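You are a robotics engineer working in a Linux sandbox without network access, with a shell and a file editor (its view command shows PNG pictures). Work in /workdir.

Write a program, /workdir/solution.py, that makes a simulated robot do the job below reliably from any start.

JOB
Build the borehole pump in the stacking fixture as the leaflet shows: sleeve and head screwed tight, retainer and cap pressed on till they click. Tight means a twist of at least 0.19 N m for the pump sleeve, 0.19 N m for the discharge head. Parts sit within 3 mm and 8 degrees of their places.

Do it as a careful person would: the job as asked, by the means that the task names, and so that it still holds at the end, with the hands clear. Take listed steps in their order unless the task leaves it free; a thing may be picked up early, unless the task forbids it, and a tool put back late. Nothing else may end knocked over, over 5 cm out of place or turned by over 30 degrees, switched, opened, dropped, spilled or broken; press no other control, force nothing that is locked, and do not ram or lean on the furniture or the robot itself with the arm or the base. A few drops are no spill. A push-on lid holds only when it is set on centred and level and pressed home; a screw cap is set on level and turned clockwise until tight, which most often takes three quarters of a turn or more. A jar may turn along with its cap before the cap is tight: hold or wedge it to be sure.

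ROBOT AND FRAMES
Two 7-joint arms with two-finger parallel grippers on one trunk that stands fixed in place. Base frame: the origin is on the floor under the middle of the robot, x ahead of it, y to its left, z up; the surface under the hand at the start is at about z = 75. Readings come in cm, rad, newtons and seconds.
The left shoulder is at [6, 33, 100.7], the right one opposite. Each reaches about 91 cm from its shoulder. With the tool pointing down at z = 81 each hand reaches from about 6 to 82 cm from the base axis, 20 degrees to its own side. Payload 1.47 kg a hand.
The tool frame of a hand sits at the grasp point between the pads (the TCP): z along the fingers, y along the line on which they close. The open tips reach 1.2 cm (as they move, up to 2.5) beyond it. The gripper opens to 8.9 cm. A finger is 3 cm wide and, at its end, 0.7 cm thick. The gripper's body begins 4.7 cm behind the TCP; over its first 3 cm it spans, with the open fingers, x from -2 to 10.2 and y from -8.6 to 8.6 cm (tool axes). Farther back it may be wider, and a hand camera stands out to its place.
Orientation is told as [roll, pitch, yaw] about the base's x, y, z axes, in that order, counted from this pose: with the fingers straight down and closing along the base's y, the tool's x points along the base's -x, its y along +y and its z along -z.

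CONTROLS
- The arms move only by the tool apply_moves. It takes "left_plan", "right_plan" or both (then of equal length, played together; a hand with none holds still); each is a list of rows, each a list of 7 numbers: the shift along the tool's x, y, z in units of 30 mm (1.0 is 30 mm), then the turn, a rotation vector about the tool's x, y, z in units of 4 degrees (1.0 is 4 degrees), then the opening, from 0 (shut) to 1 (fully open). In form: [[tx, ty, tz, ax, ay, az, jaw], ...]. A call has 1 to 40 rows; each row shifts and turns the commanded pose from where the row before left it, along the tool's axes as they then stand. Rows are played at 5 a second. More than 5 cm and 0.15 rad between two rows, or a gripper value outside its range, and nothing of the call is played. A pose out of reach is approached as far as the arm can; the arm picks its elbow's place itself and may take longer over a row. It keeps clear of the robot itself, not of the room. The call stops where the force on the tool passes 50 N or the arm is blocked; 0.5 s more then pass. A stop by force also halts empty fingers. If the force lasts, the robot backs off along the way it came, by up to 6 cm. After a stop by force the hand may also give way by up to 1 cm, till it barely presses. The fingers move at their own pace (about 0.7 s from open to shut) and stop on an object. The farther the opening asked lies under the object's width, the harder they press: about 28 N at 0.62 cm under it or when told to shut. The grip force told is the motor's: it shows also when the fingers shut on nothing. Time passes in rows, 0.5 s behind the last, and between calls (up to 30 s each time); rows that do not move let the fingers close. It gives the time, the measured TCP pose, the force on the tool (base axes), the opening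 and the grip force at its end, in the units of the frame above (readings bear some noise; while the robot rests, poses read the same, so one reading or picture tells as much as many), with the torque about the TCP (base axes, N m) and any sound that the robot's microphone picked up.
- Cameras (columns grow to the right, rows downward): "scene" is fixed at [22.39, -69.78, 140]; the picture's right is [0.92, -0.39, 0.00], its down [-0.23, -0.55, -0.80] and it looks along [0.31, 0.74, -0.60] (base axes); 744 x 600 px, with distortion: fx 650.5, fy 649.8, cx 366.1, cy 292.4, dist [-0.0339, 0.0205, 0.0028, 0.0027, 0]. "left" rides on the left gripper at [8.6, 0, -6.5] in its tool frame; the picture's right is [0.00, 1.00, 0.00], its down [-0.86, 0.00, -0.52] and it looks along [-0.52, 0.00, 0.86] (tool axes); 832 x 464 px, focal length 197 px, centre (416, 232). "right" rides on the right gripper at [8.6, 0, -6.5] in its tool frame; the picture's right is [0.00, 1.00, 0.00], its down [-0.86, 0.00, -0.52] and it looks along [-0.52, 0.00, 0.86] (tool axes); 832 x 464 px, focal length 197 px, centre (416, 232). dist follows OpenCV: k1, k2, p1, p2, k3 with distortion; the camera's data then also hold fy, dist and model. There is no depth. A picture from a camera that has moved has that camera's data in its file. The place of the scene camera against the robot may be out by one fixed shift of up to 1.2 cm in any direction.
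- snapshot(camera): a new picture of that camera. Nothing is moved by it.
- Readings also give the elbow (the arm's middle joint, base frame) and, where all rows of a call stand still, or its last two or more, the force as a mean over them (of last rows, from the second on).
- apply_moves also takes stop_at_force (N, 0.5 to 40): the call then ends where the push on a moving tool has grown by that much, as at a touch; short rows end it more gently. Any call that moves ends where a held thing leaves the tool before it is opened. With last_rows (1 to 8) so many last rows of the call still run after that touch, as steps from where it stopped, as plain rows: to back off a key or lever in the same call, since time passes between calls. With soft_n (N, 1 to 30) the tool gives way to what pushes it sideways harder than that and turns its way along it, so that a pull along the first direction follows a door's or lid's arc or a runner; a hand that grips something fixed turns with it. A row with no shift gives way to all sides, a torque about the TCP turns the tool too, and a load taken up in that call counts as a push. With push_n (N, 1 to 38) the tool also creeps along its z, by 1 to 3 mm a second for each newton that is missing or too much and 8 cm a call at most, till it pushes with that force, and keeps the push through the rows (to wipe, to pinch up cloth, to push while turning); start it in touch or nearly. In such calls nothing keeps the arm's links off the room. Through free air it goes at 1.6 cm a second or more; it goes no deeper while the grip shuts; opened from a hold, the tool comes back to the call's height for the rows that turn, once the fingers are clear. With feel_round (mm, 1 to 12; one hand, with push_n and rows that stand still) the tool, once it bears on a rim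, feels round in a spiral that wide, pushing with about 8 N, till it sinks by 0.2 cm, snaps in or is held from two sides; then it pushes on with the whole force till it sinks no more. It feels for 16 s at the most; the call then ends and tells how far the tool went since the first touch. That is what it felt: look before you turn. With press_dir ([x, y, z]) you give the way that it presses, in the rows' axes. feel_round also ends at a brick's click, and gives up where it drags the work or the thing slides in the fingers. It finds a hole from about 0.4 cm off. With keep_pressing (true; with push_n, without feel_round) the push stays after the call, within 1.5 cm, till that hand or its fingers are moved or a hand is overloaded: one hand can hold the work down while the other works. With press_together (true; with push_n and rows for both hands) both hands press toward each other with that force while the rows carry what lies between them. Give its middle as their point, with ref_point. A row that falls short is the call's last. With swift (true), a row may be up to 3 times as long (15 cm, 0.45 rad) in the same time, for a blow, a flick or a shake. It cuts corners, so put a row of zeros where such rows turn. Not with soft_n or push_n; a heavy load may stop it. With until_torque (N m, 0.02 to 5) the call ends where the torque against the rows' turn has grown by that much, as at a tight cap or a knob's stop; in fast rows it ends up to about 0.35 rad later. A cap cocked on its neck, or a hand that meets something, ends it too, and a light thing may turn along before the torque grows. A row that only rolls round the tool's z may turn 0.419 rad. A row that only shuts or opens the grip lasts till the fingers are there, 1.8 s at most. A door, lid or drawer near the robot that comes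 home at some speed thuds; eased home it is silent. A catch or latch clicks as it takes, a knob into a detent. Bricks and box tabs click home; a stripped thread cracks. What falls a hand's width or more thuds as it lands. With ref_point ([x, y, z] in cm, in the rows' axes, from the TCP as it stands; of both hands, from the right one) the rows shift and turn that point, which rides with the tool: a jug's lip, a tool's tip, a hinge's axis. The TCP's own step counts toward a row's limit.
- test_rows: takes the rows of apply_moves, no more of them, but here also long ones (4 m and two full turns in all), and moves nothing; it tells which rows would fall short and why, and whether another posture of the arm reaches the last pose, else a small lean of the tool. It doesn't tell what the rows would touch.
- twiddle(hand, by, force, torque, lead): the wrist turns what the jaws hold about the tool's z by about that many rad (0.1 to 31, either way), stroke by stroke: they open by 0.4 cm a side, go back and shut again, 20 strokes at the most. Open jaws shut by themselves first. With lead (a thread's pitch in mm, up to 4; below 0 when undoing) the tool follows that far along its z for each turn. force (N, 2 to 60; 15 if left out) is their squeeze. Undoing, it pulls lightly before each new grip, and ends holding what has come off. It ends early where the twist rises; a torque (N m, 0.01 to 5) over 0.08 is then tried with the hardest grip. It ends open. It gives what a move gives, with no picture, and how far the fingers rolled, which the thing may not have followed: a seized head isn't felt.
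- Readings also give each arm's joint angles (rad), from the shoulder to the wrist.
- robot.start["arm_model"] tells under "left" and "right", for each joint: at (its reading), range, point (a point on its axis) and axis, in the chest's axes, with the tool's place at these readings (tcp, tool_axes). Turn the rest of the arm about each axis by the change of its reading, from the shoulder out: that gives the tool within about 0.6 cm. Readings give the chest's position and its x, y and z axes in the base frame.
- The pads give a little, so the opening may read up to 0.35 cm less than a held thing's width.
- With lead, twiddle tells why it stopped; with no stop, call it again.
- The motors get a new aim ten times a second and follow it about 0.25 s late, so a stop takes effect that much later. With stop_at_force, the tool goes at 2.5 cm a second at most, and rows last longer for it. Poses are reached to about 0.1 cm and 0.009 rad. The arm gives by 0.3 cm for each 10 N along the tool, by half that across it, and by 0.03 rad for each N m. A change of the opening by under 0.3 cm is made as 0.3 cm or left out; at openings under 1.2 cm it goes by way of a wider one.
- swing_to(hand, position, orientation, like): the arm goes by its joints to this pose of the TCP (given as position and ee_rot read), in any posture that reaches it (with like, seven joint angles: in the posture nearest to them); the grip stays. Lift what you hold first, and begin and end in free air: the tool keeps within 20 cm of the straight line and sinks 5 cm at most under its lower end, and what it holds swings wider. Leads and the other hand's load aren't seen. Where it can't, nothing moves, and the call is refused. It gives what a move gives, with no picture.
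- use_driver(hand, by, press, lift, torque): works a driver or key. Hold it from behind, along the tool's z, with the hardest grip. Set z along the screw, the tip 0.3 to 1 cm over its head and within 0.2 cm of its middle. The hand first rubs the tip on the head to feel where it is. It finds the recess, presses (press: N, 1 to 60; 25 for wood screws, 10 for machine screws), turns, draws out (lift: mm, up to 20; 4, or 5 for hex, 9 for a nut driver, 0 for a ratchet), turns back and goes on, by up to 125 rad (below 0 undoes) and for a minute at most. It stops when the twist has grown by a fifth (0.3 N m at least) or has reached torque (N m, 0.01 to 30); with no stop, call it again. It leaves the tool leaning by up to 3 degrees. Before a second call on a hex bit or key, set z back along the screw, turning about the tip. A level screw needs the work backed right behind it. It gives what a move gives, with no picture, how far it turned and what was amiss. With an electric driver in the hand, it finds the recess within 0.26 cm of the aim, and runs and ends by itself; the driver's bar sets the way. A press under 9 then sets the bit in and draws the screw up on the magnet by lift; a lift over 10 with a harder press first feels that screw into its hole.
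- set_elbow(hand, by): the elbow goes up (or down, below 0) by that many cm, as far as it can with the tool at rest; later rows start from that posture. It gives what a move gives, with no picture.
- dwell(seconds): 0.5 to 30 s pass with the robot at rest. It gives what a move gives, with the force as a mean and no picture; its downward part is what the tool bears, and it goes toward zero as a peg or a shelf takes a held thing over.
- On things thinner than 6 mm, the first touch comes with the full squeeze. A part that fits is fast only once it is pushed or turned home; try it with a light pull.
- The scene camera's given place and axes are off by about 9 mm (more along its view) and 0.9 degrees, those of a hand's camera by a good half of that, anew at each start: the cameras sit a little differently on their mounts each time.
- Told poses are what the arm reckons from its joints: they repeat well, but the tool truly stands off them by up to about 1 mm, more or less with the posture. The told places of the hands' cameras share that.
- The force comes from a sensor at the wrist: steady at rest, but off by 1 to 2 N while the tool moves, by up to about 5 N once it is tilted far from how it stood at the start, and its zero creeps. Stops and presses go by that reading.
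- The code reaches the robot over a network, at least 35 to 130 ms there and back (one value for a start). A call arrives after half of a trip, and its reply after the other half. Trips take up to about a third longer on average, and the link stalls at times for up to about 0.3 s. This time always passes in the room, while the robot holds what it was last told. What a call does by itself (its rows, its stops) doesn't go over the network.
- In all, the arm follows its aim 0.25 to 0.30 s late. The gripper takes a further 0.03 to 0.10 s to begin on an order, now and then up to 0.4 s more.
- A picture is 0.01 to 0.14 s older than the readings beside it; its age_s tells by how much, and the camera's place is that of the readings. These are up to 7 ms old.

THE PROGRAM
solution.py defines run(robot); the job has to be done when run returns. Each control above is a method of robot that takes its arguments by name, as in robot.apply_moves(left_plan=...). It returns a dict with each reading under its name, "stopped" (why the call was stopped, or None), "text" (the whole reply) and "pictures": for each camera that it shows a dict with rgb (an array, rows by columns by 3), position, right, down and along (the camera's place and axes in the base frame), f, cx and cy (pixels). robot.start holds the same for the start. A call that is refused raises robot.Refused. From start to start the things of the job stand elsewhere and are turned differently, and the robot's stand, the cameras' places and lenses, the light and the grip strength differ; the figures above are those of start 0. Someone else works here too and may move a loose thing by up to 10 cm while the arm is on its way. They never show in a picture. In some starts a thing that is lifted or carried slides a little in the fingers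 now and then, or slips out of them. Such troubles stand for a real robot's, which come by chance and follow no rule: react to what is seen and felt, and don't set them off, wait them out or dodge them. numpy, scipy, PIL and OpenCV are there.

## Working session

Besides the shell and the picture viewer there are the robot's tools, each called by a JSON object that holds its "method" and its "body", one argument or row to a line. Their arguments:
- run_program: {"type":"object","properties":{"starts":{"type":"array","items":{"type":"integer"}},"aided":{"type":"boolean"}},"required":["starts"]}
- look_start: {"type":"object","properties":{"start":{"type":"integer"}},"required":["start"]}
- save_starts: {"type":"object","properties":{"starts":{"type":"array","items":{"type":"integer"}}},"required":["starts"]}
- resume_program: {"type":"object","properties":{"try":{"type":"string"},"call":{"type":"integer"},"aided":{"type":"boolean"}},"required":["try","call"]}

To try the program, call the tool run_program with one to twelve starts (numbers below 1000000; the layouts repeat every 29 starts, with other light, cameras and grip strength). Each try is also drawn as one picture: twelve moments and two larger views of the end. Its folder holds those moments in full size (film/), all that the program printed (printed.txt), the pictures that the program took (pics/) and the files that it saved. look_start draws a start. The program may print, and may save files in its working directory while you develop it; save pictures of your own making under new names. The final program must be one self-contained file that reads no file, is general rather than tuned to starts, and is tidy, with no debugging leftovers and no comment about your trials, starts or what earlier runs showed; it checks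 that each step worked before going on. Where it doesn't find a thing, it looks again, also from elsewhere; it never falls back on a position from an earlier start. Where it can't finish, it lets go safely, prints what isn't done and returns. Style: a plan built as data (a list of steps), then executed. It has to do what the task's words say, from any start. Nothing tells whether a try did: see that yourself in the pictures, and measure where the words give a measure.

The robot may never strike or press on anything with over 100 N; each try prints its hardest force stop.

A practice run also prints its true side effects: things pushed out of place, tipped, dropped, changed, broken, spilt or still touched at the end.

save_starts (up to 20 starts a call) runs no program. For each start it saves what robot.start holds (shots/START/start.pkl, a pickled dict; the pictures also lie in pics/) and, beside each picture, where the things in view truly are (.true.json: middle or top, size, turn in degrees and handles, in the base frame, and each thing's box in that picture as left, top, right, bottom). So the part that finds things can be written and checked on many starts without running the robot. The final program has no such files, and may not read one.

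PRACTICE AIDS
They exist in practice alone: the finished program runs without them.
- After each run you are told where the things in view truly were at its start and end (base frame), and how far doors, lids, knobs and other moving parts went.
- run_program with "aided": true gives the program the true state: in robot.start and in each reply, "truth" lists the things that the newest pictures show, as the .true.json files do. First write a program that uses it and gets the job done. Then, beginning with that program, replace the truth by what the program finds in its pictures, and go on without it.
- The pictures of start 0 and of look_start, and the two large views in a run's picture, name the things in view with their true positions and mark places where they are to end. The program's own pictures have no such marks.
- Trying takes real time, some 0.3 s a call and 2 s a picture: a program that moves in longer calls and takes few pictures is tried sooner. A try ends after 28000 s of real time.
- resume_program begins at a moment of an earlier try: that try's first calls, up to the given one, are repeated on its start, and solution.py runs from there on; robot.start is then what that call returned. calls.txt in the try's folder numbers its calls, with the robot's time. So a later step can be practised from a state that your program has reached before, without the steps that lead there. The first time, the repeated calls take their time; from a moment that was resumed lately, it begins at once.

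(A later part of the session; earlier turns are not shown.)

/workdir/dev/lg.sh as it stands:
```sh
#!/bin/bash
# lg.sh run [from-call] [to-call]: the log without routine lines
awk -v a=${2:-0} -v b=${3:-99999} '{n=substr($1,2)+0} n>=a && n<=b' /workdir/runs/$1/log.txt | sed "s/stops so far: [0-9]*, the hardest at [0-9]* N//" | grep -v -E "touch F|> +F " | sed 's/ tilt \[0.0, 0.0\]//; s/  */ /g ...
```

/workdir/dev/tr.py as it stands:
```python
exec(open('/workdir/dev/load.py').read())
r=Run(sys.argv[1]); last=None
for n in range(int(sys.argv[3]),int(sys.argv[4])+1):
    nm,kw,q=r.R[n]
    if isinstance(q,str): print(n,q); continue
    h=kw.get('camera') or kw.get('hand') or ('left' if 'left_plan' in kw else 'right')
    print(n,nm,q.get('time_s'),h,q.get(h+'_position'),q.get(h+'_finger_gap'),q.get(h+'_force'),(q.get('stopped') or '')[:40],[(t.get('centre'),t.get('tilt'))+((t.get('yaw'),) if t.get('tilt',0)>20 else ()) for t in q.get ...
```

{"method": "run_program", "body": {
  "starts": [38,57,45,33,59,60,61,63,64,66],
  "aided": true
}}

```text
start 38: the program ran to its end; ended at 890 s after 382 calls; force stops 0; side effects: none; picture: runs/023_start38/film.png
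truly, at the start (base frame, cm): intake housing middle [29.4, 2.2, 77.8], turned -107.0 degrees; pump shaft middle [55.4, 13.4, 82.5], turned -86.0 degrees; stage impeller middle [64.6, 20.7, 76.2], turned 9.0 degrees; stage diffuser middle [40.6, 10.9, 76.2], turned 40.0 degrees; stage impeller middle [36.9, 22.0, 76.2], turned 148.0 degrees; stage diffuser middle [55.9, -36.4, 76.2], turned -135.0 degrees; stage impeller middle [27.3, 27.5, 76.2], turned 11.0 degrees; stage diffuser middle [30.0, -15.5, 76.2], turned 164.0 degrees; stage impeller middle [41.4, 37.8, 76.2], turned -157.0 degrees; stage diffuser middle [57.9, -3.4, 76.2], turned 91.0 degrees; top bearing middle [31.7, 13.1, 75.8], turned 169.0 degrees; valve poppet middle [53.9, -18.7, 76.8], turned 49.0 degrees; pump sleeve middle [39.5, -2.5, 77.7], turned 97.0 degrees; discharge head middle [45.0, -14.7, 77.5], turned 76.0 degrees; valve retainer middle [31.9, -26.0, 75.9], turned 23.0 degrees; outlet cap middle [43.6, -33.0, 75.6], turned 0.0 degrees
truly, at the end (base frame, cm): intake housing middle [48.0, 0.0, 78.8], turned -149.0 degrees; valve poppet middle [48.0, 0.0, 96.5], turned 83.0 degrees; pump sleeve middle [48.0, 0.0, 87.3], turned 178.0 degrees; discharge head middle [48.0, 0.0, 95.0], turned 96.0 degrees; valve retainer middle [48.0, 0.0, 97.8], turned 37.0 degrees; outlet cap middle [48.0, 0.0, 98.4], turned 44.0 degrees
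The pump is built.

start 57: the program ran to its end; ended at 1044 s after 482 calls; force stops 0; side effects: none; picture: runs/023_start57/film.png
truly, at the start (base frame, cm): intake housing middle [43.1, 10.2, 77.8], turned -125.0 degrees; pump shaft middle [56.4, 17.3, 82.5], turned -104.0 degrees; stage impeller middle [52.7, 27.0, 76.2], turned -98.0 degrees; stage diffuser middle [36.1, -15.5, 76.2], turned 55.0 degrees; stage impeller middle [33.9, 7.6, 76.2], turned -114.0 degrees; stage diffuser middle [33.3, -37.3, 76.2], turned 145.0 degrees; stage impeller middle [33.2, 27.0, 76.2], turned -32.0 degrees; stage diffuser middle [44.4, -9.6, 76.2], turned 120.0 degrees; stage impeller middle [63.4, 33.6, 76.2], turned -45.0 degrees; stage diffuser middle [51.4, -42.7, 76.2], turned 17.0 degrees; top bearing middle [32.7, 16.1, 75.8], turned 65.0 degrees; valve poppet middle [43.1, -36.3, 76.8], turned 118.0 degrees; pump sleeve middle [57.7, -24.0, 77.7], turned -98.0 degrees; discharge head middle [47.7, -20.3, 77.5], turned -100.0 degrees; valve retainer middle [50.3, -31.7, 75.9], turned -71.0 degrees; outlet cap middle [32.4, -24.5, 75.6], turned 93.0 degrees
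truly, at the end (base frame, cm): intake housing middle [53.0, 0.0, 78.8], turned -149.0 degrees; valve poppet middle [53.0, 0.0, 96.5], turned 142.0 degrees; pump sleeve middle [53.0, 0.0, 87.3], turned 25.0 degrees; discharge head middle [53.0, 0.0, 95.0], turned -95.0 degrees; valve retainer middle [53.0, 0.0, 97.8], turned -42.0 degrees; outlet cap middle [53.0, 0.0, 98.4], turned 121.0 degrees
Trying again: the poppet slipped out of the fingers
The pump is built.

start 45: the program ran to its end; ended at 904 s after 376 calls; force stops 0; side effects: none; picture: runs/023_start45/film.png
truly, at the start (base frame, cm): intake housing middle [27.2, 27.2, 77.8], turned -88.0 degrees; pump shaft middle [48.2, 16.4, 82.5], turned -128.0 degrees; stage impeller middle [53.7, 30.5, 76.2], turned -168.0 degrees; stage diffuser middle [52.5, -33.8, 76.2], turned 8.0 degrees; stage impeller middle [39.6, 16.4, 76.2], turned 78.0 degrees; stage diffuser middle [50.1, -16.9, 76.2], turned 6.0 degrees; stage impeller middle [30.2, -5.1, 76.2], turned 163.0 degrees; stage diffuser middle [45.6, -25.4, 76.2], turned 55.0 degrees; stage impeller middle [37.9, 44.6, 76.2], turned -178.0 degrees; stage diffuser middle [33.6, -23.8, 76.2], turned -141.0 degrees; top bearing middle [35.4, 27.7, 75.8], turned -135.0 degrees; valve poppet middle [40.2, -46.8, 76.8], turned 177.0 degrees; pump sleeve middle [30.4, 5.4, 77.7], turned -29.0 degrees; discharge head middle [33.2, -41.9, 77.5], turned -151.0 degrees; valve retainer middle [37.6, -11.9, 75.9], turned -155.0 degrees; outlet cap middle [29.3, -12.2, 75.6], turned 145.0 degrees
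truly, at the end (base frame, cm): intake housing middle [43.0, 0.0, 78.8], turned -149.0 degrees; pump shaft middle [43.0, 0.1, 85.9], turned -166.0 degrees; stage diffuser middle [42.9, 0.0, 90.0], turned -84.0 degrees; top bearing middle [43.0, 0.0, 92.0], turned -89.0 degrees; pump sleeve middle [43.0, 0.0, 87.3], turned 53.0 degrees; discharge head middle [43.0, 0.0, 95.0], turned -55.0 degrees; valve retainer middle [43.0, 0.0, 97.8], turned -146.0 degrees; outlet cap middle [43.0, 0.0, 98.4], turned 146.0 degrees
The pump is built.

start 33: the program ran to its end; ended at 991 s after 435 calls; force stops 0; side effects: none; picture: runs/023_start33/film.png
truly, at the start (base frame, cm): intake housing middle [62.2, -4.7, 77.8], turned 1.0 degrees; pump shaft middle [62.8, 31.9, 82.5], turned -83.0 degrees; stage impeller middle [54.6, 42.2, 76.2], turned 90.0 degrees; stage diffuser middle [46.2, -23.3, 76.2], turned -58.0 degrees; stage impeller middle [73.9, 35.0, 76.2], turned -7.0 degrees; stage diffuser middle [68.0, -18.0, 76.2], turned -67.0 degrees; stage impeller middle [41.6, 32.7, 76.2], turned 95.0 degrees; stage diffuser middle [71.3, 14.0, 76.2], turned 95.0 degrees; stage impeller middle [43.4, 49.8, 76.2], turned -56.0 degrees; stage diffuser middle [43.0, 1.0, 76.2], turned 95.0 degrees; top bearing middle [46.8, 13.8, 75.8], turned -125.0 degrees; valve poppet middle [58.7, -34.6, 76.8], turned -130.0 degrees; pump sleeve middle [60.0, 20.5, 77.7], turned 7.0 degrees; discharge head middle [49.0, -9.3, 77.5], turned 76.0 degrees; valve retainer middle [55.8, -18.3, 75.9], turned 56.0 degrees; outlet cap middle [87.1, -18.5, 75.6], turned 128.0 degrees
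truly, at the end (base frame, cm): intake housing middle [63.0, 10.0, 78.8], turned 30.0 degrees; valve poppet middle [63.0, 10.0, 96.5], turned -96.0 degrees; pump sleeve middle [63.0, 10.0, 87.3], turned 152.0 degrees; discharge head middle [63.0, 10.0, 95.0], turned 100.0 degrees; valve retainer middle [63.0, 10.0, 97.8], turned 86.0 degrees; outlet cap middle [63.0, 10.0, 98.4], turned 106.0 degrees; shaft block middle [62.8, 31.9, 76.2], turned -83.0 degrees
Trying again: the diffuser has been moved
Trying again: the diffuser slipped out of the fingers
The pump is built.

start 59: the program ran to its end; ended at 938 s after 405 calls; force stops 0; side effects: none; picture: runs/023_start59/film.png
truly, at the start (base frame, cm): intake housing middle [42.6, 30.3, 77.8], turned 177.0 degrees; pump shaft middle [55.8, 34.3, 82.5], turned -83.0 degrees; stage impeller middle [34.1, 30.2, 76.2], turned -68.0 degrees; stage diffuser middle [39.8, 21.4, 76.2], turned -22.0 degrees; stage impeller middle [34.5, 52.3, 76.2], turned -45.0 degrees; stage diffuser middle [52.9, 3.8, 76.2], turned 91.0 degrees; stage impeller middle [36.3, 14.1, 76.2], turned 22.0 degrees; stage diffuser middle [62.0, 0.0, 76.2], turned 60.0 degrees; stage impeller middle [56.3, 59.6, 76.2], turned -35.0 degrees; stage diffuser middle [54.6, -9.6, 76.2], turned 172.0 degrees; top bearing middle [40.6, 40.7, 75.8], turned 166.0 degrees; valve poppet middle [44.6, -10.3, 76.8], turned 50.0 degrees; pump sleeve middle [60.9, 22.8, 77.7], turned -43.0 degrees; discharge head middle [66.5, -17.1, 77.5], turned -48.0 degrees; valve retainer middle [35.2, -9.0, 75.9], turned 124.0 degrees; outlet cap middle [38.2, -25.0, 75.6], turned -163.0 degrees
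truly, at the end (base frame, cm): intake housing middle [53.0, 15.0, 78.8], turned 151.0 degrees; pump sleeve middle [53.0, 15.0, 87.3], turned 111.0 degrees; discharge head middle [53.0, 15.0, 95.0], turned 76.0 degrees; valve retainer middle [53.0, 15.0, 97.8], turned 170.0 degrees; outlet cap middle [53.0, 15.0, 98.4], turned -117.0 degrees; shaft block middle [55.8, 34.3, 76.2], turned -83.0 degrees
Trying again: the impeller has been moved
The pump is built.

start 60: the program ran to its end; ended at 903 s after 388 calls; force stops 0; side effects: none; picture: runs/023_start60/film.png
truly, at the start (base frame, cm): intake housing middle [59.1, 33.3, 77.8], turned -41.0 degrees; pump shaft middle [52.9, 20.9, 82.5], turned -72.0 degrees; stage impeller middle [24.5, 23.3, 76.2], turned 98.0 degrees; stage diffuser middle [38.2, -7.5, 76.2], turned -111.0 degrees; stage impeller middle [19.3, 36.0, 76.2], turned -51.0 degrees; stage diffuser middle [29.4, -6.9, 76.2], turned 99.0 degrees; stage impeller middle [37.9, 33.6, 76.2], turned 37.0 degrees; stage diffuser middle [33.7, -17.5, 76.2], turned -128.0 degrees; stage impeller middle [45.6, 36.9, 76.2], turned 165.0 degrees; stage diffuser middle [20.7, -2.0, 76.2], turned 92.0 degrees; top bearing middle [25.2, 12.4, 75.8], turned 75.0 degrees; valve poppet middle [59.2, -33.7, 76.8], turned -79.0 degrees; pump sleeve middle [38.5, 17.5, 77.7], turned 6.0 degrees; discharge head middle [28.6, 3.6, 77.5], turned -124.0 degrees; valve retainer middle [44.2, -18.3, 75.9], turned 53.0 degrees; outlet cap middle [46.3, -10.0, 75.6], turned -123.0 degrees
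truly, at the end (base frame, cm): intake housing middle [43.0, 5.0, 78.8], turned -89.0 degrees; stage diffuser middle [43.1, 4.9, 82.8], turned -171.0 degrees; stage diffuser middle [43.0, 5.1, 90.0], turned 99.0 degrees; stage diffuser middle [43.1, 5.0, 87.6], turned -114.0 degrees; stage diffuser middle [43.1, 5.0, 85.2], turned 126.0 degrees; pump sleeve middle [43.0, 5.0, 87.3], turned 24.0 degrees; discharge head middle [43.0, 5.0, 95.0], turned -138.0 degrees; valve retainer middle [43.0, 5.0, 97.8], turned 78.0 degrees; outlet cap middle [43.0, 5.0, 98.4], turned -123.0 degrees
Trying again: the sleeve is not where it was seen
The pump is built.

start 61: the program ran to its end; ended at 1415 s after 614 calls; force stops 0; side effects: none; picture: runs/023_start61/film.png
truly, at the start (base frame, cm): intake housing middle [21.3, 14.6, 77.8], turned 107.0 degrees; pump shaft middle [43.7, 19.8, 82.5], turned -122.0 degrees; stage impeller middle [37.4, 40.8, 76.2], turned -70.0 degrees; stage diffuser middle [47.7, -21.8, 76.2], turned 172.0 degrees; stage impeller middle [34.3, 26.0, 76.2], turned -104.0 degrees; stage diffuser middle [28.7, -3.8, 76.2], turned 175.0 degrees; stage impeller middle [51.9, 2.5, 76.2], turned -112.0 degrees; stage diffuser middle [39.1, -12.3, 76.2], turned -81.0 degrees; stage impeller middle [33.2, 7.7, 76.2], turned 175.0 degrees; stage diffuser middle [35.2, -23.5, 76.2], turned 148.0 degrees; top bearing middle [32.6, 16.9, 75.8], turned -49.0 degrees; valve poppet middle [32.3, -37.2, 76.8], turned 0.0 degrees; pump sleeve middle [43.9, -39.2, 77.7], turned 58.0 degrees; discharge head middle [58.6, -33.3, 77.5], turned -7.0 degrees; valve retainer middle [25.6, -11.4, 75.9], turned 179.0 degrees; outlet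 cap middle [26.8, -43.9, 75.6], turned 117.0 degrees
truly, at the end (base frame, cm): intake housing middle [43.0, 0.0, 78.8], turned 91.0 degrees; valve poppet middle [43.0, 0.0, 96.5], turned 109.0 degrees; pump sleeve middle [43.0, 0.0, 87.3], turned -73.0 degrees; discharge head middle [43.0, 0.0, 95.0], turned 39.0 degrees; valve retainer middle [43.0, 0.0, 97.8], turned -167.0 degrees; outlet cap middle [43.0, 0.0, 98.4], turned 119.0 degrees; shaft block middle [43.6, 19.9, 76.2], turned -122.0 degrees
Trying again: the head slipped out of the fingers
Trying again: the poppet slipped out of the fingers
Trying again: the poppet slipped out of the fingers
The pump is built.

start 63: the program ran to its end; ended at 1099 s after 482 calls; force stops 0; side effects: none; picture: runs/023_start63/film.png
truly, at the start (base frame, cm): intake housing middle [42.5, 27.5, 77.8], turned -157.0 degrees; pump shaft middle [70.5, 25.2, 82.5], turned -73.0 degrees; stage impeller middle [71.6, 41.2, 76.2], turned 58.0 degrees; stage diffuser middle [70.9, -15.5, 76.2], turned -75.0 degrees; stage impeller middle [56.2, 42.8, 76.2], turned 143.0 degrees; stage diffuser middle [52.9, -28.4, 76.2], turned 168.0 degrees; stage impeller middle [54.4, 27.7, 76.2], turned -57.0 degrees; stage diffuser middle [57.4, -13.5, 76.2], turned 54.0 degrees; stage impeller middle [58.0, 36.0, 76.2], turned -177.0 degrees; stage diffuser middle [51.1, -0.6, 76.2], turned 137.0 degrees; top bearing middle [62.0, 21.1, 75.8], turned 66.0 degrees; valve poppet middle [44.1, -10.0, 76.8], turned 124.0 degrees; pump sleeve middle [48.1, 11.9, 77.7], turned 51.0 degrees; discharge head middle [66.9, -40.2, 77.5], turned 112.0 degrees; valve retainer middle [81.1, -30.2, 75.9],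 turned -152.0 degrees; outlet cap middle [69.1, -25.6, 75.6], turned 164.0 degrees
truly, at the end (base frame, cm): intake housing middle [63.0, 5.0, 78.8], turned -149.0 degrees; valve poppet middle [63.0, 5.0, 96.5], turned 139.0 degrees; pump sleeve middle [63.0, 5.0, 87.3], turned 143.0 degrees; discharge head middle [63.0, 5.0, 95.0], turned 161.0 degrees; valve retainer middle [63.0, 5.0, 97.8], turned -145.0 degrees; outlet cap middle [63.0, 5.0, 98.4], turned -169.0 degrees; shaft block middle [70.5, 25.2, 76.2], turned -73.0 degrees
Trying again: the impeller slipped out of the fingers
The pump is built.

start 64: the program ran to its end; ended at 955 s after 391 calls; force stops 0; side effects: none; picture: runs/023_start64/film.png
truly, at the start (base frame, cm): intake housing middle [41.6, -9.7, 77.8], turned 111.0 degrees; pump shaft middle [56.5, 16.6, 82.5], turned -84.0 degrees; stage impeller middle [59.6, 36.3, 76.2], turned -59.0 degrees; stage diffuser middle [43.0, -25.6, 76.2], turned 68.0 degrees; stage impeller middle [73.7, 24.2, 76.2], turned 120.0 degrees; stage diffuser middle [46.0, 11.2, 76.2], turned -10.0 degrees; stage impeller middle [46.1, 30.6, 76.2], turned -143.0 degrees; stage diffuser middle [53.4, -33.6, 76.2], turned 95.0 degrees; stage impeller middle [60.8, 9.0, 76.2], turned -13.0 degrees; stage diffuser middle [32.8, -20.7, 76.2], turned -7.0 degrees; top bearing middle [61.7, -0.4, 75.8], turned -179.0 degrees; valve poppet middle [53.3, -41.9, 76.8], turned -93.0 degrees; pump sleeve middle [56.2, -11.8, 77.7], turned 58.0 degrees; discharge head middle [58.2, -24.8, 77.5], turned -58.0 degrees; valve retainer middle [36.6, -32.9, 75.9], turned 23.0 degrees; outlet cap middle [64.8, -37.8, 75.6], turned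 -79.0 degrees
truly, at the end (base frame, cm): intake housing middle [53.0, 0.0, 78.8], turned 151.0 degrees; pump shaft middle [53.0, 0.0, 85.9], turned -94.0 degrees; stage diffuser middle [53.0, 0.0, 85.2], turned 21.0 degrees; stage impeller middle [53.1, 0.0, 90.0], turned 86.0 degrees; stage diffuser middle [52.9, 0.0, 82.8], turned 50.0 degrees; stage diffuser middle [53.1, 0.0, 87.6], turned 126.0 degrees; stage diffuser middle [53.1, 0.0, 90.0], turned 23.0 degrees; top bearing middle [53.0, 0.0, 92.0], turned -177.0 degrees; pump sleeve middle [53.0, 0.0, 87.3], turned 176.0 degrees; discharge head middle [53.0, 0.0, 95.0], turned -18.0 degrees; valve retainer middle [53.0, 0.0, 97.8], turned 99.0 degrees; outlet cap middle [53.0, 0.0, 98.4], turned -49.0 degrees
Trying again: the housing slipped out of the fingers
Trying again: the bearing slipped out of the fingers
Trying again: the head has been moved
Trying again: the retainer slipped out of the fingers
The pump is built.

start 66: the program ran to its end; ended at 880 s after 378 calls; force stops 0; side effects: none; picture: runs/023_start66/film.png
truly, at the start (base frame, cm): intake housing middle [41.0, 48.2, 77.8], turned 103.0 degrees; pump shaft middle [55.2, 32.6, 82.5], turned -59.0 degrees; stage impeller middle [54.2, 45.6, 76.2], turned -75.0 degrees; stage diffuser middle [54.2, 24.1, 76.2], turned -98.0 degrees; stage impeller middle [65.0, 35.6, 76.2], turned 67.0 degrees; stage diffuser middle [57.9, -28.0, 76.2], turned -93.0 degrees; stage impeller middle [34.0, 28.8, 76.2], turned 66.0 degrees; stage diffuser middle [33.2, -10.7, 76.2], turned 133.0 degrees; stage impeller middle [42.9, 35.5, 76.2], turned 59.0 degrees; stage diffuser middle [54.4, -2.2, 76.2], turned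 42.0 degrees; top bearing middle [34.6, 40.5, 75.8], turned 87.0 degrees; valve poppet middle [42.9, -34.8, 76.8], turned -95.0 degrees; pump sleeve middle [46.7, -15.2, 77.7], turned 164.0 degrees; discharge head middle [36.9, 10.8, 77.5], turned -166.0 degrees; valve retainer middle [61.4, -11.2, 75.9], turned 29.0 degrees; outlet cap middle [62.4, 19.5, 75.6], turned 32.0 degrees
truly, at the end (base frame, cm): intake housing middle [53.0, 10.0, 78.8], turned 31.0 degrees; valve poppet middle [53.0, 10.1, 96.5], turned -55.0 degrees; pump sleeve middle [53.0, 10.0, 87.3], turned 50.0 degrees; discharge head middle [53.0, 10.0, 95.0], turned 179.0 degrees; valve retainer middle [53.0, 10.0, 97.8], turned 59.0 degrees; outlet cap middle [53.0, 10.0, 98.4], turned -43.0 degrees; shaft block middle [55.1, 32.6, 76.2], turned -59.0 degrees
The pump is built.
```

```bash
cd /workdir; for s in 60 61; do grep -n -E "PRINT|SET DOWN|TRIAL|examine|forget|recover" runs/023_start$s/log.txt | cut -c1-150; echo; done; tail -qn1 runs/023_*/log.txt
```

```text
8:[29 88s] forget sleeve [38.6, 17.5, 75.0] tilt 90 yaw -174 dropped False
13:[29 88s] forget sleeve [38.6, 17.5, 75.0] tilt 90 yaw -174 dropped False
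15:[29 88s] PRINT Trying again: the sleeve is not where it was seen
29:[44 122s] SET DOWN sleeve [38.0, 21.0, 75.0] tilt 0 yaw 0
205:[267 522s] SET DOWN head [28.4, 3.3, 75.0] tilt 0 yaw 0
206:[267 522s] TRIAL proved True tilt [3.1]
218:[281 553s] SET DOWN sleeve [36.0, 23.0, 75.0] tilt 90 yaw -165
232:[295 585s] SET DOWN sleeve [31.9, -13.1, 75.0] tilt 0 yaw 0
306:[387 899s] PRINT The pump is built.

171:[244 509s] SET DOWN sleeve [37.9, -17.9, 75.0] tilt 0 yaw 0
177:[252 522s] PRINT Trying again: the head slipped out of the fingers
178:[254 525s] forget head [41.4, -23.5, 91.0] tilt 0 yaw -114 dropped True
179:[254 525s] recover -> False
182:[260 539s] examine n2 head [47.4, -26.7, 74.9] tilt 0 yaw 165 sup 0.90
204:[282 583s] SET DOWN head [47.5, -26.8, 75.0] tilt 0 yaw 0
205:[282 583s] TRIAL proved True tilt [3.1]
217:[295 611s] SET DOWN sleeve [36.0, -18.1, 75.0] tilt 90 yaw -150
231:[309 645s] SET DOWN sleeve [30.0, 14.2, 75.0] tilt 0 yaw 0
270:[356 902s] PRINT Trying again: the poppet slipped out of the fingers
271:[358 905s] forget poppet [38.6, -12.1, 96.7] tilt 0 yaw 147 dropped True
272:[358 905s] recover -> False
274:[364 917s] examine n2 poppet [40.1, -11.4, 75.0] tilt 107 yaw 54 sup 0.77
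289:[378 956s] forget poppet [30.2, 14.0, 75.0] tilt 0 yaw 0 dropped True
290:[378 956s] SET DOWN retainer [25.6, -11.4, 75.0] tilt 0 yaw 0
292:[384 968s] examine n2 poppet [30.2, 13.8, 75.0] tilt 107 yaw 135 sup 0.84
307:[397 992s] forget poppet [30.1, 14.0, 75.0] tilt 0 yaw 0 dropped True
308:[397 992s] SET DOWN retainer [25.6, -11.4, 75.0] tilt 0 yaw 0
310:[403 1004s] examine n2 poppet [30.2, 14.0, 75.0] tilt 107 yaw 136 sup 0.82
325:[416 1028s] forget poppet [30.2, 14.0, 75.0] tilt 0 yaw 0 dropped True
326:[416 1028s] SET DOWN retainer [25.6, -11.4, 75.0] tilt 0 yaw 0
328:[422 1040s] examine n2 poppet [30.3, 14.0, 75.0] tilt 107 yaw 136 sup 0.81
343:[435 1063s] forget poppet [30.2, 14.0, 75.0] tilt 0 yaw 0 dropped True
344:[435 1063s] SET DOWN retainer [25.6, -11.4, 75.0] tilt 0 yaw 0
346:[441 1076s] examine n2 poppet [30.2, 14.0, 75.0] tilt 107 yaw 136 sup 0.84
361:[454 1100s] forget poppet [30.2, 14.0, 75.0] tilt 0 yaw 0 dropped True
362:[454 1100s] SET DOWN retainer [25.6, -11.4, 75.0] tilt 0 yaw 0
364:[460 1112s] examine n2 poppet [30.2, 14.0, 75.0] tilt 107 yaw 136 sup 0.81
379:[473 1138s] forget poppet [30.1, 14.0, 75.0] tilt 0 yaw 0 dropped True
380:[473 1138s] SET DOWN retainer [25.6, -11.4, 75.0] tilt 0 yaw 0
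382:[479 1150s] examine n2 poppet [30.2, 14.0, 75.0] tilt 107 yaw 137 sup 0.84
393:[487 1165s] PRINT Trying again: the poppet slipped out of the fingers
395:[490 1168s] forget poppet [30.2, 14.1, 78.6] tilt 107 yaw 136 dropped True
396:[490 1168s] recover -> False
398:[496 1180s] examine n2 poppet [30.6, 13.9, 75.0] tilt 107 yaw -42 sup 0.65
413:[510 1214s] forget poppet [38.1, -18.0, 75.0] tilt 0 yaw 0 dropped True
414:[510 1214s] SET DOWN retainer [25.6, -11.4, 75.0] tilt 0 yaw 0
416:[516 1227s] examine n2 poppet [38.1, -17.9, 75.0] tilt 107 yaw -151 sup 0.86
429:[530 1262s] forget poppet [26.1, 3.9, 75.0] tilt 0 yaw 0 dropped True
430:[530 1262s] SET DOWN retainer [25.6, -11.4, 75.0] tilt 0 yaw 0
432:[536 1278s] examine n2 poppet [26.4, 4.3, 75.2] tilt 1 yaw -19 sup 0.81
476:[593 1377s] SET DOWN cap [38.0, -18.0, 75.0] tilt 0 yaw 0
491:[613 1410s] PRINT The pump is built.

[435 991s] cpu 102 s, peak 347 MB
[382 890s] cpu 59 s, peak 338 MB
[376 904s] cpu 61 s, peak 330 MB
[482 1044s] cpu 66 s, peak 329 MB
[405 938s] cpu 63 s, peak 337 MB
[388 903s] cpu 67 s, peak 334 MB
[614 1415s] cpu 136 s, peak 336 MB
[482 1099s] cpu 80 s, peak 343 MB
[391 955s] cpu 130 s, peak 340 MB
[378 880s] cpu 59 s, peak 347 MB
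```

```bash
cd /workdir && W=200 dev/lg.sh 023_start61 364 398; python3 dev/tr.py 023_start61 poppet 365 382; echo; W=200 dev/lg.sh 023_start61 575 613
```

```text
[364 917s] examine n2 poppet [40.1, -11.4, 75.0] tilt 107 yaw 54 sup 0.77
[364 917s] choose None
[364 917s] choose left poppet [40.1, -11.4, 75.0] tilt 107 yaw 54 spin 0 lean 1.87 lower 0.0
[367 934s] fit poppet r7 sup 0.82 at [38.96, -12.8, 76.69] d [-0.1, 0.05, 0.03] tilt [33.2, 43.6]
[367 934s] fit poppet r7 sup 0.80 at [38.96, -12.8, 76.68] d [0.03, -0.05, 0.03] tilt [33.5, 43.3]
[367 934s] fit poppet r7 sup 0.79 at [38.96, -12.8, 76.68] d [-0.25, 0.15, 0.03] tilt [33.0, 43.7]
[370 938s] fit poppet r4 sup 0.78 at [39.02, -12.79, 76.63] d [0.06, 0.01, -0.03] tilt [32.1, 44.4]
[370 938s] fit poppet r4 sup 0.78 at [39.02, -12.78, 76.63] d [0.2, -0.1, -0.03] tilt [32.2, 44.4]
[370 938s] fit poppet r4 sup 0.77 at [39.02, -12.79, 76.63] d [-0.09, 0.11, -0.02] tilt [32.0, 44.5]
[371 940s] closed gap 2.64 joints [-1.5, -0.8, 2.3, 1.8, 0.7, 0.9, -1.7]
[374 948s] fit poppet r3 sup 0.65 at [31.34, 12.89, 80.47] d [-0.01, 0.08, -0.05] tilt [-39.1, 38.9]
[374 948s] fit poppet r3 sup 0.48 at [31.29, 13.16, 80.1] d [-0.05, 0.35, 0.03] tilt [-39.3, 39.0]
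[374 948s] fit poppet r14 sup 0.69 at [31.29, 12.93, 80.38] d [-0.06, 0.13, -0.14] tilt [-39.2, 39.0]
[376 953s] bench touch at -0.07 True
[378 956s] forget poppet [30.2, 14.0, 75.0] tilt 0 yaw 0 dropped True
[378 956s] SET DOWN retainer [25.6, -11.4, 75.0] tilt 0 yaw 0
[380 958s] suspects ['poppet [30.2, 13.8, 75.0] tilt 107 yaw 138', 'poppet [30.9, 13.2, 75.0] tilt 0 yaw 0', 'poppet [30.1, 13.8, 75.0] tilt 107 yaw -74', 'poppet [29.5, 13.5, 75.0] tilt 107 yaw -45']
[384 968s] examine n2 poppet [30.2, 13.8, 75.0] tilt 107 yaw 135 sup 0.84
[384 968s] choose None
[384 968s] choose left poppet [30.2, 13.8, 75.0] tilt 107 yaw 135 spin 0 lean 1.87 lower 0.0
[386 974s] fit poppet r7 sup 0.81 at [31.48, 12.6, 76.67] d [-0.0, -0.0, 0.02] tilt [-38.6, 38.9]
[386 974s] fit poppet r7 sup 0.80 at [31.48, 12.6, 76.67] d [0.13, 0.12, 0.02] tilt [-38.5, 39.0]
[386 974s] fit poppet r7 sup 0.78 at [31.49, 12.6, 76.67] d [-0.12, -0.13, 0.02] tilt [-38.7, 38.8]
[389 979s] fit poppet r4 sup 0.71 at [31.49, 12.71, 76.62] d [0.0, 0.11, -0.04] tilt [-41.2, 36.1]
[389 979s] fit poppet r4 sup 0.57 at [31.38, 12.65, 76.72] d [0.03, 0.16, 0.07] tilt [-33.8, 43.1]
[389 979s] fit poppet r4 sup 0.71 at [31.49, 12.71, 76.62] d [-0.11, -0.02, -0.03] tilt [-41.4, 35.9]
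[390 981s] closed gap 2.69 joints [-0.6, -0.2, 1.3, 2.8, 0.5, 0.5, -0.5]
[393 985s] fit poppet r3 sup 0.68 at [31.46, 12.71, 80.75] d [0.02, 0.0, 0.15] tilt [-39.3, 37.7]
[393 985s] fit poppet r3 sup 0.60 at [31.25, 12.91, 80.26] d [-0.19, 0.19, 0.11] tilt [-39.7, 38.1]
[393 985s] fit poppet r14 sup 0.72 at [31.61, 12.57, 80.93] d [0.17, -0.14, 0.33] tilt [-39.3, 37.6]
[395 989s] bench touch at 0.11 True
[397 992s] forget poppet [30.1, 14.0, 75.0] tilt 0 yaw 0 dropped True
[397 992s] SET DOWN retainer [25.6, -11.4, 75.0] tilt 0 yaw 0
365 apply_moves 926.6 right [31.96, -51.93, 103.03] 3.81 [0.1, 0.5, -1.5]  [([40.0, -11.5, 76.1], 107, 152.0)]
366 apply_moves 933.7 left [39.47, -12.33, 84.29] 4.77 [0.1, 0.5, 0.2]  [([40.0, -11.5, 76.1], 107, 152.0)]
367 snapshot None left None None None  [([40.0, -11.5, 76.1], 107, 152.0)]
368 apply_moves 935.0 left [39.35, -12.33, 84.36] 4.77 [0.0, 0.4, 0.1]  [([40.0, -11.5, 76.1], 107, 152.0)]
369 apply_moves 938.5 left [39.47, -12.22, 77.82] 4.77 [0.1, 0.4, 0.4]  [([40.0, -11.5, 76.1], 107, 152.0)]
370 snapshot None left None None None  [([40.0, -11.5, 76.1], 107, 152.0)]
371 apply_moves 940.5 left [39.46, -12.24, 77.84] 2.64 [0.2, 0.2, 0.4]  [([40.0, -11.5, 76.1], 107, 153.0)]
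372 apply_moves 942.1 left [39.45, -12.24, 80.92] 2.64 [0.2, 0.1, 0.0]  [([40.0, -11.5, 79.2], 107, 153.0)]
373 apply_moves 947.9 left [30.85, 13.31, 81.7] 2.64 [0.0, 0.2, 0.1]  [([30.2, 13.9, 80.0], 107, -125.0)]
374 snapshot None left None None None  [([30.2, 13.9, 80.0], 107, -125.0)]
375 apply_moves 949.8 left [30.92, 13.16, 78.73] 2.64 [0.1, 0.2, 0.0]  [([30.3, 13.8, 77.0], 109, -124.0)]
376 apply_moves 952.8 left [30.94, 13.17, 77.81] 2.64 [0.1, 0.0, 0.2] stopped in row 11 (left hand): the force [([30.3, 13.8, 76.1], 108, -124.0)]
377 apply_moves 954.0 left [30.94, 13.17, 77.81] 4.24 [-0.1, 0.1, 0.4]  [([30.3, 13.7, 76.1], 107, -124.0)]
378 apply_moves 955.7 left [30.89, 13.2, 82.56] 4.24 [0.4, 0.1, 0.2]  [([30.3, 13.7, 76.1], 107, -124.0)]
379 apply_moves 958.5 left [23.98, 14.05, 103.28] 4.24 [0.5, 0.1, 0.7]  [([30.3, 13.7, 76.1], 107, -124.0)]
380 snapshot None left None None None  [([30.3, 13.7, 76.1], 107, -124.0)]
381 apply_moves 963.5 left [30.47, 12.56, 83.41] 4.24 [0.0, 0.1, 0.2]  [([30.3, 13.7, 76.1], 107, -124.0)]
382 snapshot None left None None None  [([30.3, 13.7, 76.1], 107, -124.0)]

[577 1344s] <apply_moves> heard: snap F [-3.0, 0.5, 28.5] T [-0.12, 0.08, 0.01]
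[577 1344s] pressed 28 at [43.16, -0.12, 101.1] F [-2.3, 0.4, 22.5]
[578 1345s] BUILT retainer
[578 1345s] choose None
[578 1345s] choose right cap [26.6, -43.9, 75.0] tilt 0 yaw 0 spin 255 lean -0.52 lower 0.0
[582 1358s] fit cap r7 sup 1.00 at [26.77, -43.91, 75.0] d [0.12, 0.02, 0.0]
[585 1362s] fit cap r4 sup 0.86 at [26.84, -43.85, 75.0] d [0.07, 0.06, 0.0]
[586 1364s] closed gap 4.29 joints [0.3, -0.5, -1.3, 2.9, -0.1, 0.7, -2.1]
[589 1369s] fit cap r3 sup 0.83 at [37.92, -18.04, 79.06] d [-0.07, -0.04, 0.01] tilt [0.6, 1.7]
[589 1369s] fit cap r3 sup 0.73 at [37.96, -18.17, 78.78] d [-0.03, -0.17, 0.18] tilt [0.3, 0.4]
[589 1369s] fit cap r14 sup 0.92 at [37.9, -18.06, 79.1] d [-0.09, -0.06, 0.05] tilt [1.8, 6.0]
[591 1374s] bench touch at -0.02 True
[593 1377s] SET DOWN cap [38.0, -18.0, 75.0] tilt 0 yaw 0
[593 1377s] choose right cap [38.0, -18.0, 75.0] tilt 0 yaw 0 spin 165 lean 0.00 lower 0.0
[595 1380s] fit cap r7 sup 0.95 at [38.09, -18.05, 75.0] d [0.1, -0.08, 0.0]
[598 1385s] fit cap r4 sup 0.76 at [38.14, -18.01, 75.0] d [0.06, 0.05, 0.0]
[599 1386s] closed gap 4.29 joints [0.3, 0.0, 0.1, 2.7, -0.0, 0.4, -0.1]
[602 1391s] fit cap r3 sup 0.90 at [40.59, -2.49, 100.11] d [-0.07, -0.08, -0.03] tilt [0.6, 0.3]
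[602 1391s] fit cap r3 sup 0.80 at [40.53, -2.54, 100.03] d [-0.12, -0.12, 0.34] tilt [0.8, 0.5]
[602 1391s] fit cap r14 sup 0.91 at [40.57, -2.51, 100.08] d [-0.09, -0.09, -0.06] tilt [0.8, 0.4]
[602 1391s] fit retainer r4 sup 0.90 at [43.13, 0.01, 96.85] d [0.02, 0.01, -0.02]
[602 1391s] mouth-axis [0.02, 0.01, 23.65] joints [0.5, -0.1, 0.3, 1.9, 0.0, 1.3, -0.1]
[607 1401s] lowered to 22.84 off axis [-0.01, -0.02] F [-1.2, 0.0, -0.2] gap 4.29
[612 1409s] <apply_moves> heard: snap F [-5.3, -2.7, 27.7] T [-0.46, 0.29, -0.04]
[612 1409s] pressed 28 at [43.27, 0.17, 101.61] F [-4.2, -2.2, 21.6]
[613 1410s] BUILT cap
[613 1410s] PRINT The pump is built.
```

```bash
cd /workdir && W=200 dev/lg.sh 023_start60 27 36; python3 dev/tr.py 023_start60 sleeve 27 33
```

```text
[29 88s] fit sleeve r3 sup 0.08 at [45.12, 18.99, 77.7] d [-0.11, 0.72, -0.0] tilt [-56.0, -12.0]
[29 88s] forget sleeve [38.6, 17.5, 75.0] tilt 90 yaw -174 dropped False
[29 88s] search ['sleeve'] -> []
[29 88s] fit sleeve r7 sup 0.08 at [45.12, 18.99, 77.7] d [-0.11, 0.72, -0.0] tilt [-56.0, -12.0]
[29 88s] fit sleeve r7 sup 0.06 at [45.33, 18.1, 77.7] d [0.07, 0.49, 0.0] tilt [-57.3, -1.5]
[29 88s] fit sleeve r7 sup 0.08 at [45.12, 19.04, 77.7] d [0.0, 0.11, -0.0] tilt [-55.9, -12.7]
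[29 88s] forget sleeve [38.6, 17.5, 75.0] tilt 90 yaw -174 dropped False
[29 88s] search ['sleeve'] -> [('sleeve', [40.1, 22.4])]
[29 88s] PRINT Trying again: the sleeve is not where it was seen
[29 88s] choose left sleeve [40.1, 22.4, 75.0] tilt 90 yaw 105 spin 0 lean 0.79 lower 0.0
[33 100s] fit sleeve r7 sup 0.84 at [41.85, 16.08, 77.79] d [0.06, 0.12, 0.09] tilt [-14.5, 55.4]
[33 100s] fit sleeve r7 sup 0.41 at [41.21, 15.98, 77.75] d [0.07, 0.15, 0.05] tilt [-9.4, 56.5]
[33 100s] fit sleeve r7 sup 0.40 at [42.38, 16.27, 77.78] d [-0.05, 0.11, 0.08] tilt [-19.3, 53.9]
[36 106s] fit sleeve r4 sup 0.80 at [41.86, 16.19, 77.87] d [0.01, 0.11, 0.17] tilt [-14.6, 55.4]
[36 106s] fit sleeve r4 sup 0.33 at [41.58, 15.92, 77.68] d [0.38, -0.03, -0.02] tilt [-9.6, 56.5]
[36 106s] fit sleeve r4 sup 0.37 at [42.22, 16.03, 77.62] d [-0.27, -0.25, -0.08] tilt [-19.6, 53.9]
27 swing_to 81.2 left [32.03, 52.04, 102.97] 8.88 [0.1, -0.2, 0.1]  [([38.5, 17.5, 77.7], 90, 6.0)]
28 apply_moves 87.6 right [34.99, 17.14, 84.63] 7.4 [-1.6, -0.7, 0.6]  [([40.2, 22.6, 77.7], 90, -165.0)]
29 snapshot None right None None None  [([40.2, 22.6, 77.7], 90, -165.0)]
30 apply_moves 94.3 right [32.05, -52.02, 103.11] 7.4 [0.0, 0.2, -0.1]  [([40.2, 22.6, 77.7], 90, -165.0)]
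31 swing_to 96.1 right [32.0, -51.98, 102.99] 7.4 [-0.1, 0.3, 0.0]  [([40.2, 22.6, 77.7], 90, -165.0)]
32 apply_moves 100.5 left [39.17, 25.83, 84.56] 7.4 [-1.1, -0.4, -0.5]  [([40.2, 22.6, 77.7], 90, -165.0)]
33 snapshot None left None None None  [([40.2, 22.6, 77.7], 90, -165.0)]
```

```bash
cd /workdir && cat dev/fake.py; cat dev/t_plan.py | head -60
```

```text
# kinematic stand-in for the robot: checks planning code without the simulator
exec(open('/workdir/dev/load.py').read())
FIX=pickle.load(open('/workdir/dev/fix.pkl','rb'))
def truth(s):
    T={}
    for f in glob.glob(f'/workdir/shots/{s}/pics/*.true.json'):
        for t in json.load(open(f))['things']: T[(t['name'],tuple(t['centre']))]=t
    return list(T.values())
def parts_of(things,s=0):
    out=[]
    for t in things:
        k=t['name'].split()[-1]; c=np.array(t['centre'][:2]+[75.])
        if k not in KINDS or k in('block','fixture'): continue
        out.append(Part.resting(k,c,np.pi/2,np.radians(t['yaw']+90*(s%29 in(6,7,21)))) if k=='sleeve' else Part(k,c+0.6*UP*(k=='shaft')))
    return out
class R0:
    Refused=Exception
    def __init__(s,start): s.start=start
def job_of(s):
    st=pickle.load(open(f'/workdir/shots/{s}/start.pkl','rb')); j=Builder(R0(st)); F,foot,yaw=FIX[s]
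    j.bench=Bench(Leaflet(foot,yaw),Part('fixture',F))
    for p in parts_of(truth(s),s): j.bench.add(p)
    for h in j.hands:
        j.axis[h]=F
        pos=np.array([max(32.0,F[0]-16),h.chain.side*52.0,103]); h.pos=h.at=pos; h.rot=h.at_rot=attitude(h.chain.bearing(pos)+np.pi)
    return j
exec(open('/workdir/dev/fake.py').read())
def play(self,poses,**o):
    assert len(poses)
    for p,r in poses[::3]:
        if self.chain.solve(p,r,0.02) is None: BAD.append(p.round(0).tolist()); break
    ROWS[0]+=len(poses)
    self.pos,self.rot=poses[-1]; self.at,self.at_rot=poses[-1]
    if self.load is not None and self.held().spot[2]<75: self.pos=self.at=self.at+(75-self.held().spot[2])*UP
Hand.play=play; Hand.raise_elbow=lambda s:None
def grip(self,o): self.opening=o; self.gap=o if o>0 else self.want
Hand.grip=grip
J=Builder
J.look=lambda s,h:None; J.confirm=lambda *a,**k:None; J.check_load=lambda *a:None; Bench.refresh=lambda *a:None
J.sight_mouth=lambda s,h,st,v:s.base(h,st)+st.entry*UP
foot_angle=lambda *a:0.3; bore_angle=lambda *a:0.2
fit=lambda b,*a,**k:(b,1); borne_out=lambda *a:True
J.screw=J.click=J.release
J.height_of_load=lambda s,h:h.errand.seat-0.3*FLIP*h.errand.on_bench
_pick=J.pick
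def pick(s,st,h,p,g):
    lean=g[1]; h.want=p.width; MSG.append(f'{p.kind[:3]}{h.name[0].upper()}'+(f'{np.degrees(lean):.0f}' if lean else '')+(f'/{g[2]}' if g[2] else '')); _pick(s,st,h,p,g)
J.pick=pick
_sd=J.set_down
def sd(s,h,*a): _sd(s,h,*a); MSG.append('v%d,%d'%tuple((s.bench.loose[-1].spot-s.bench.fixture.pos)[:2])); return 0.0
J.set_down=sd
_van=J.glance
def van(*a):
    o=_van(*a)
    if not o: MSG.append('(novantage)')
    return o
J.glance=van
_low=J.lower
J.lower=lambda s,h,st:_low(s,h,st[:-1]+[(np.r_[st[-1][0][:2],75+h.errand.seat],0.12)])
FLIP=1
_pr=print
def print(*a,**k):
    if a[0]=='Trying again:': MSG.append('<%s>'%a[1])
    else: _pr(*a,**k)
def plan(s):
    global MSG,BAD,ROWS
    j=job_of(s); j.active=j.hands[0]; MSG=[]; BAD=[]; ROWS=[0]; t0=time.time()
    for k in j.missing(): MSG.append('no-'+k)
    J.seek=lambda s,k:s.bench.parts(k)
    try:
        for st in PLAN:
            if j.bench.parts(st.kind): j.carry_out(st)
            else: j.bench.built.append(Part(st.kind,j.bench.fixture.pos+st.seat*UP))
        j.park(j.active)
    except (Trouble,Setback) as e: MSG.append('!!! '+str(e))
    print(s,' '.join(MSG),BAD[:2] or '',ROWS[0],'%.0fs'%(time.time()-t0),flush=True)
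    return j
if __name__=='__main__':
    for s in (map(int,sys.argv[1:]) if len(sys.argv)>1 else range(29)): plan(s)
```

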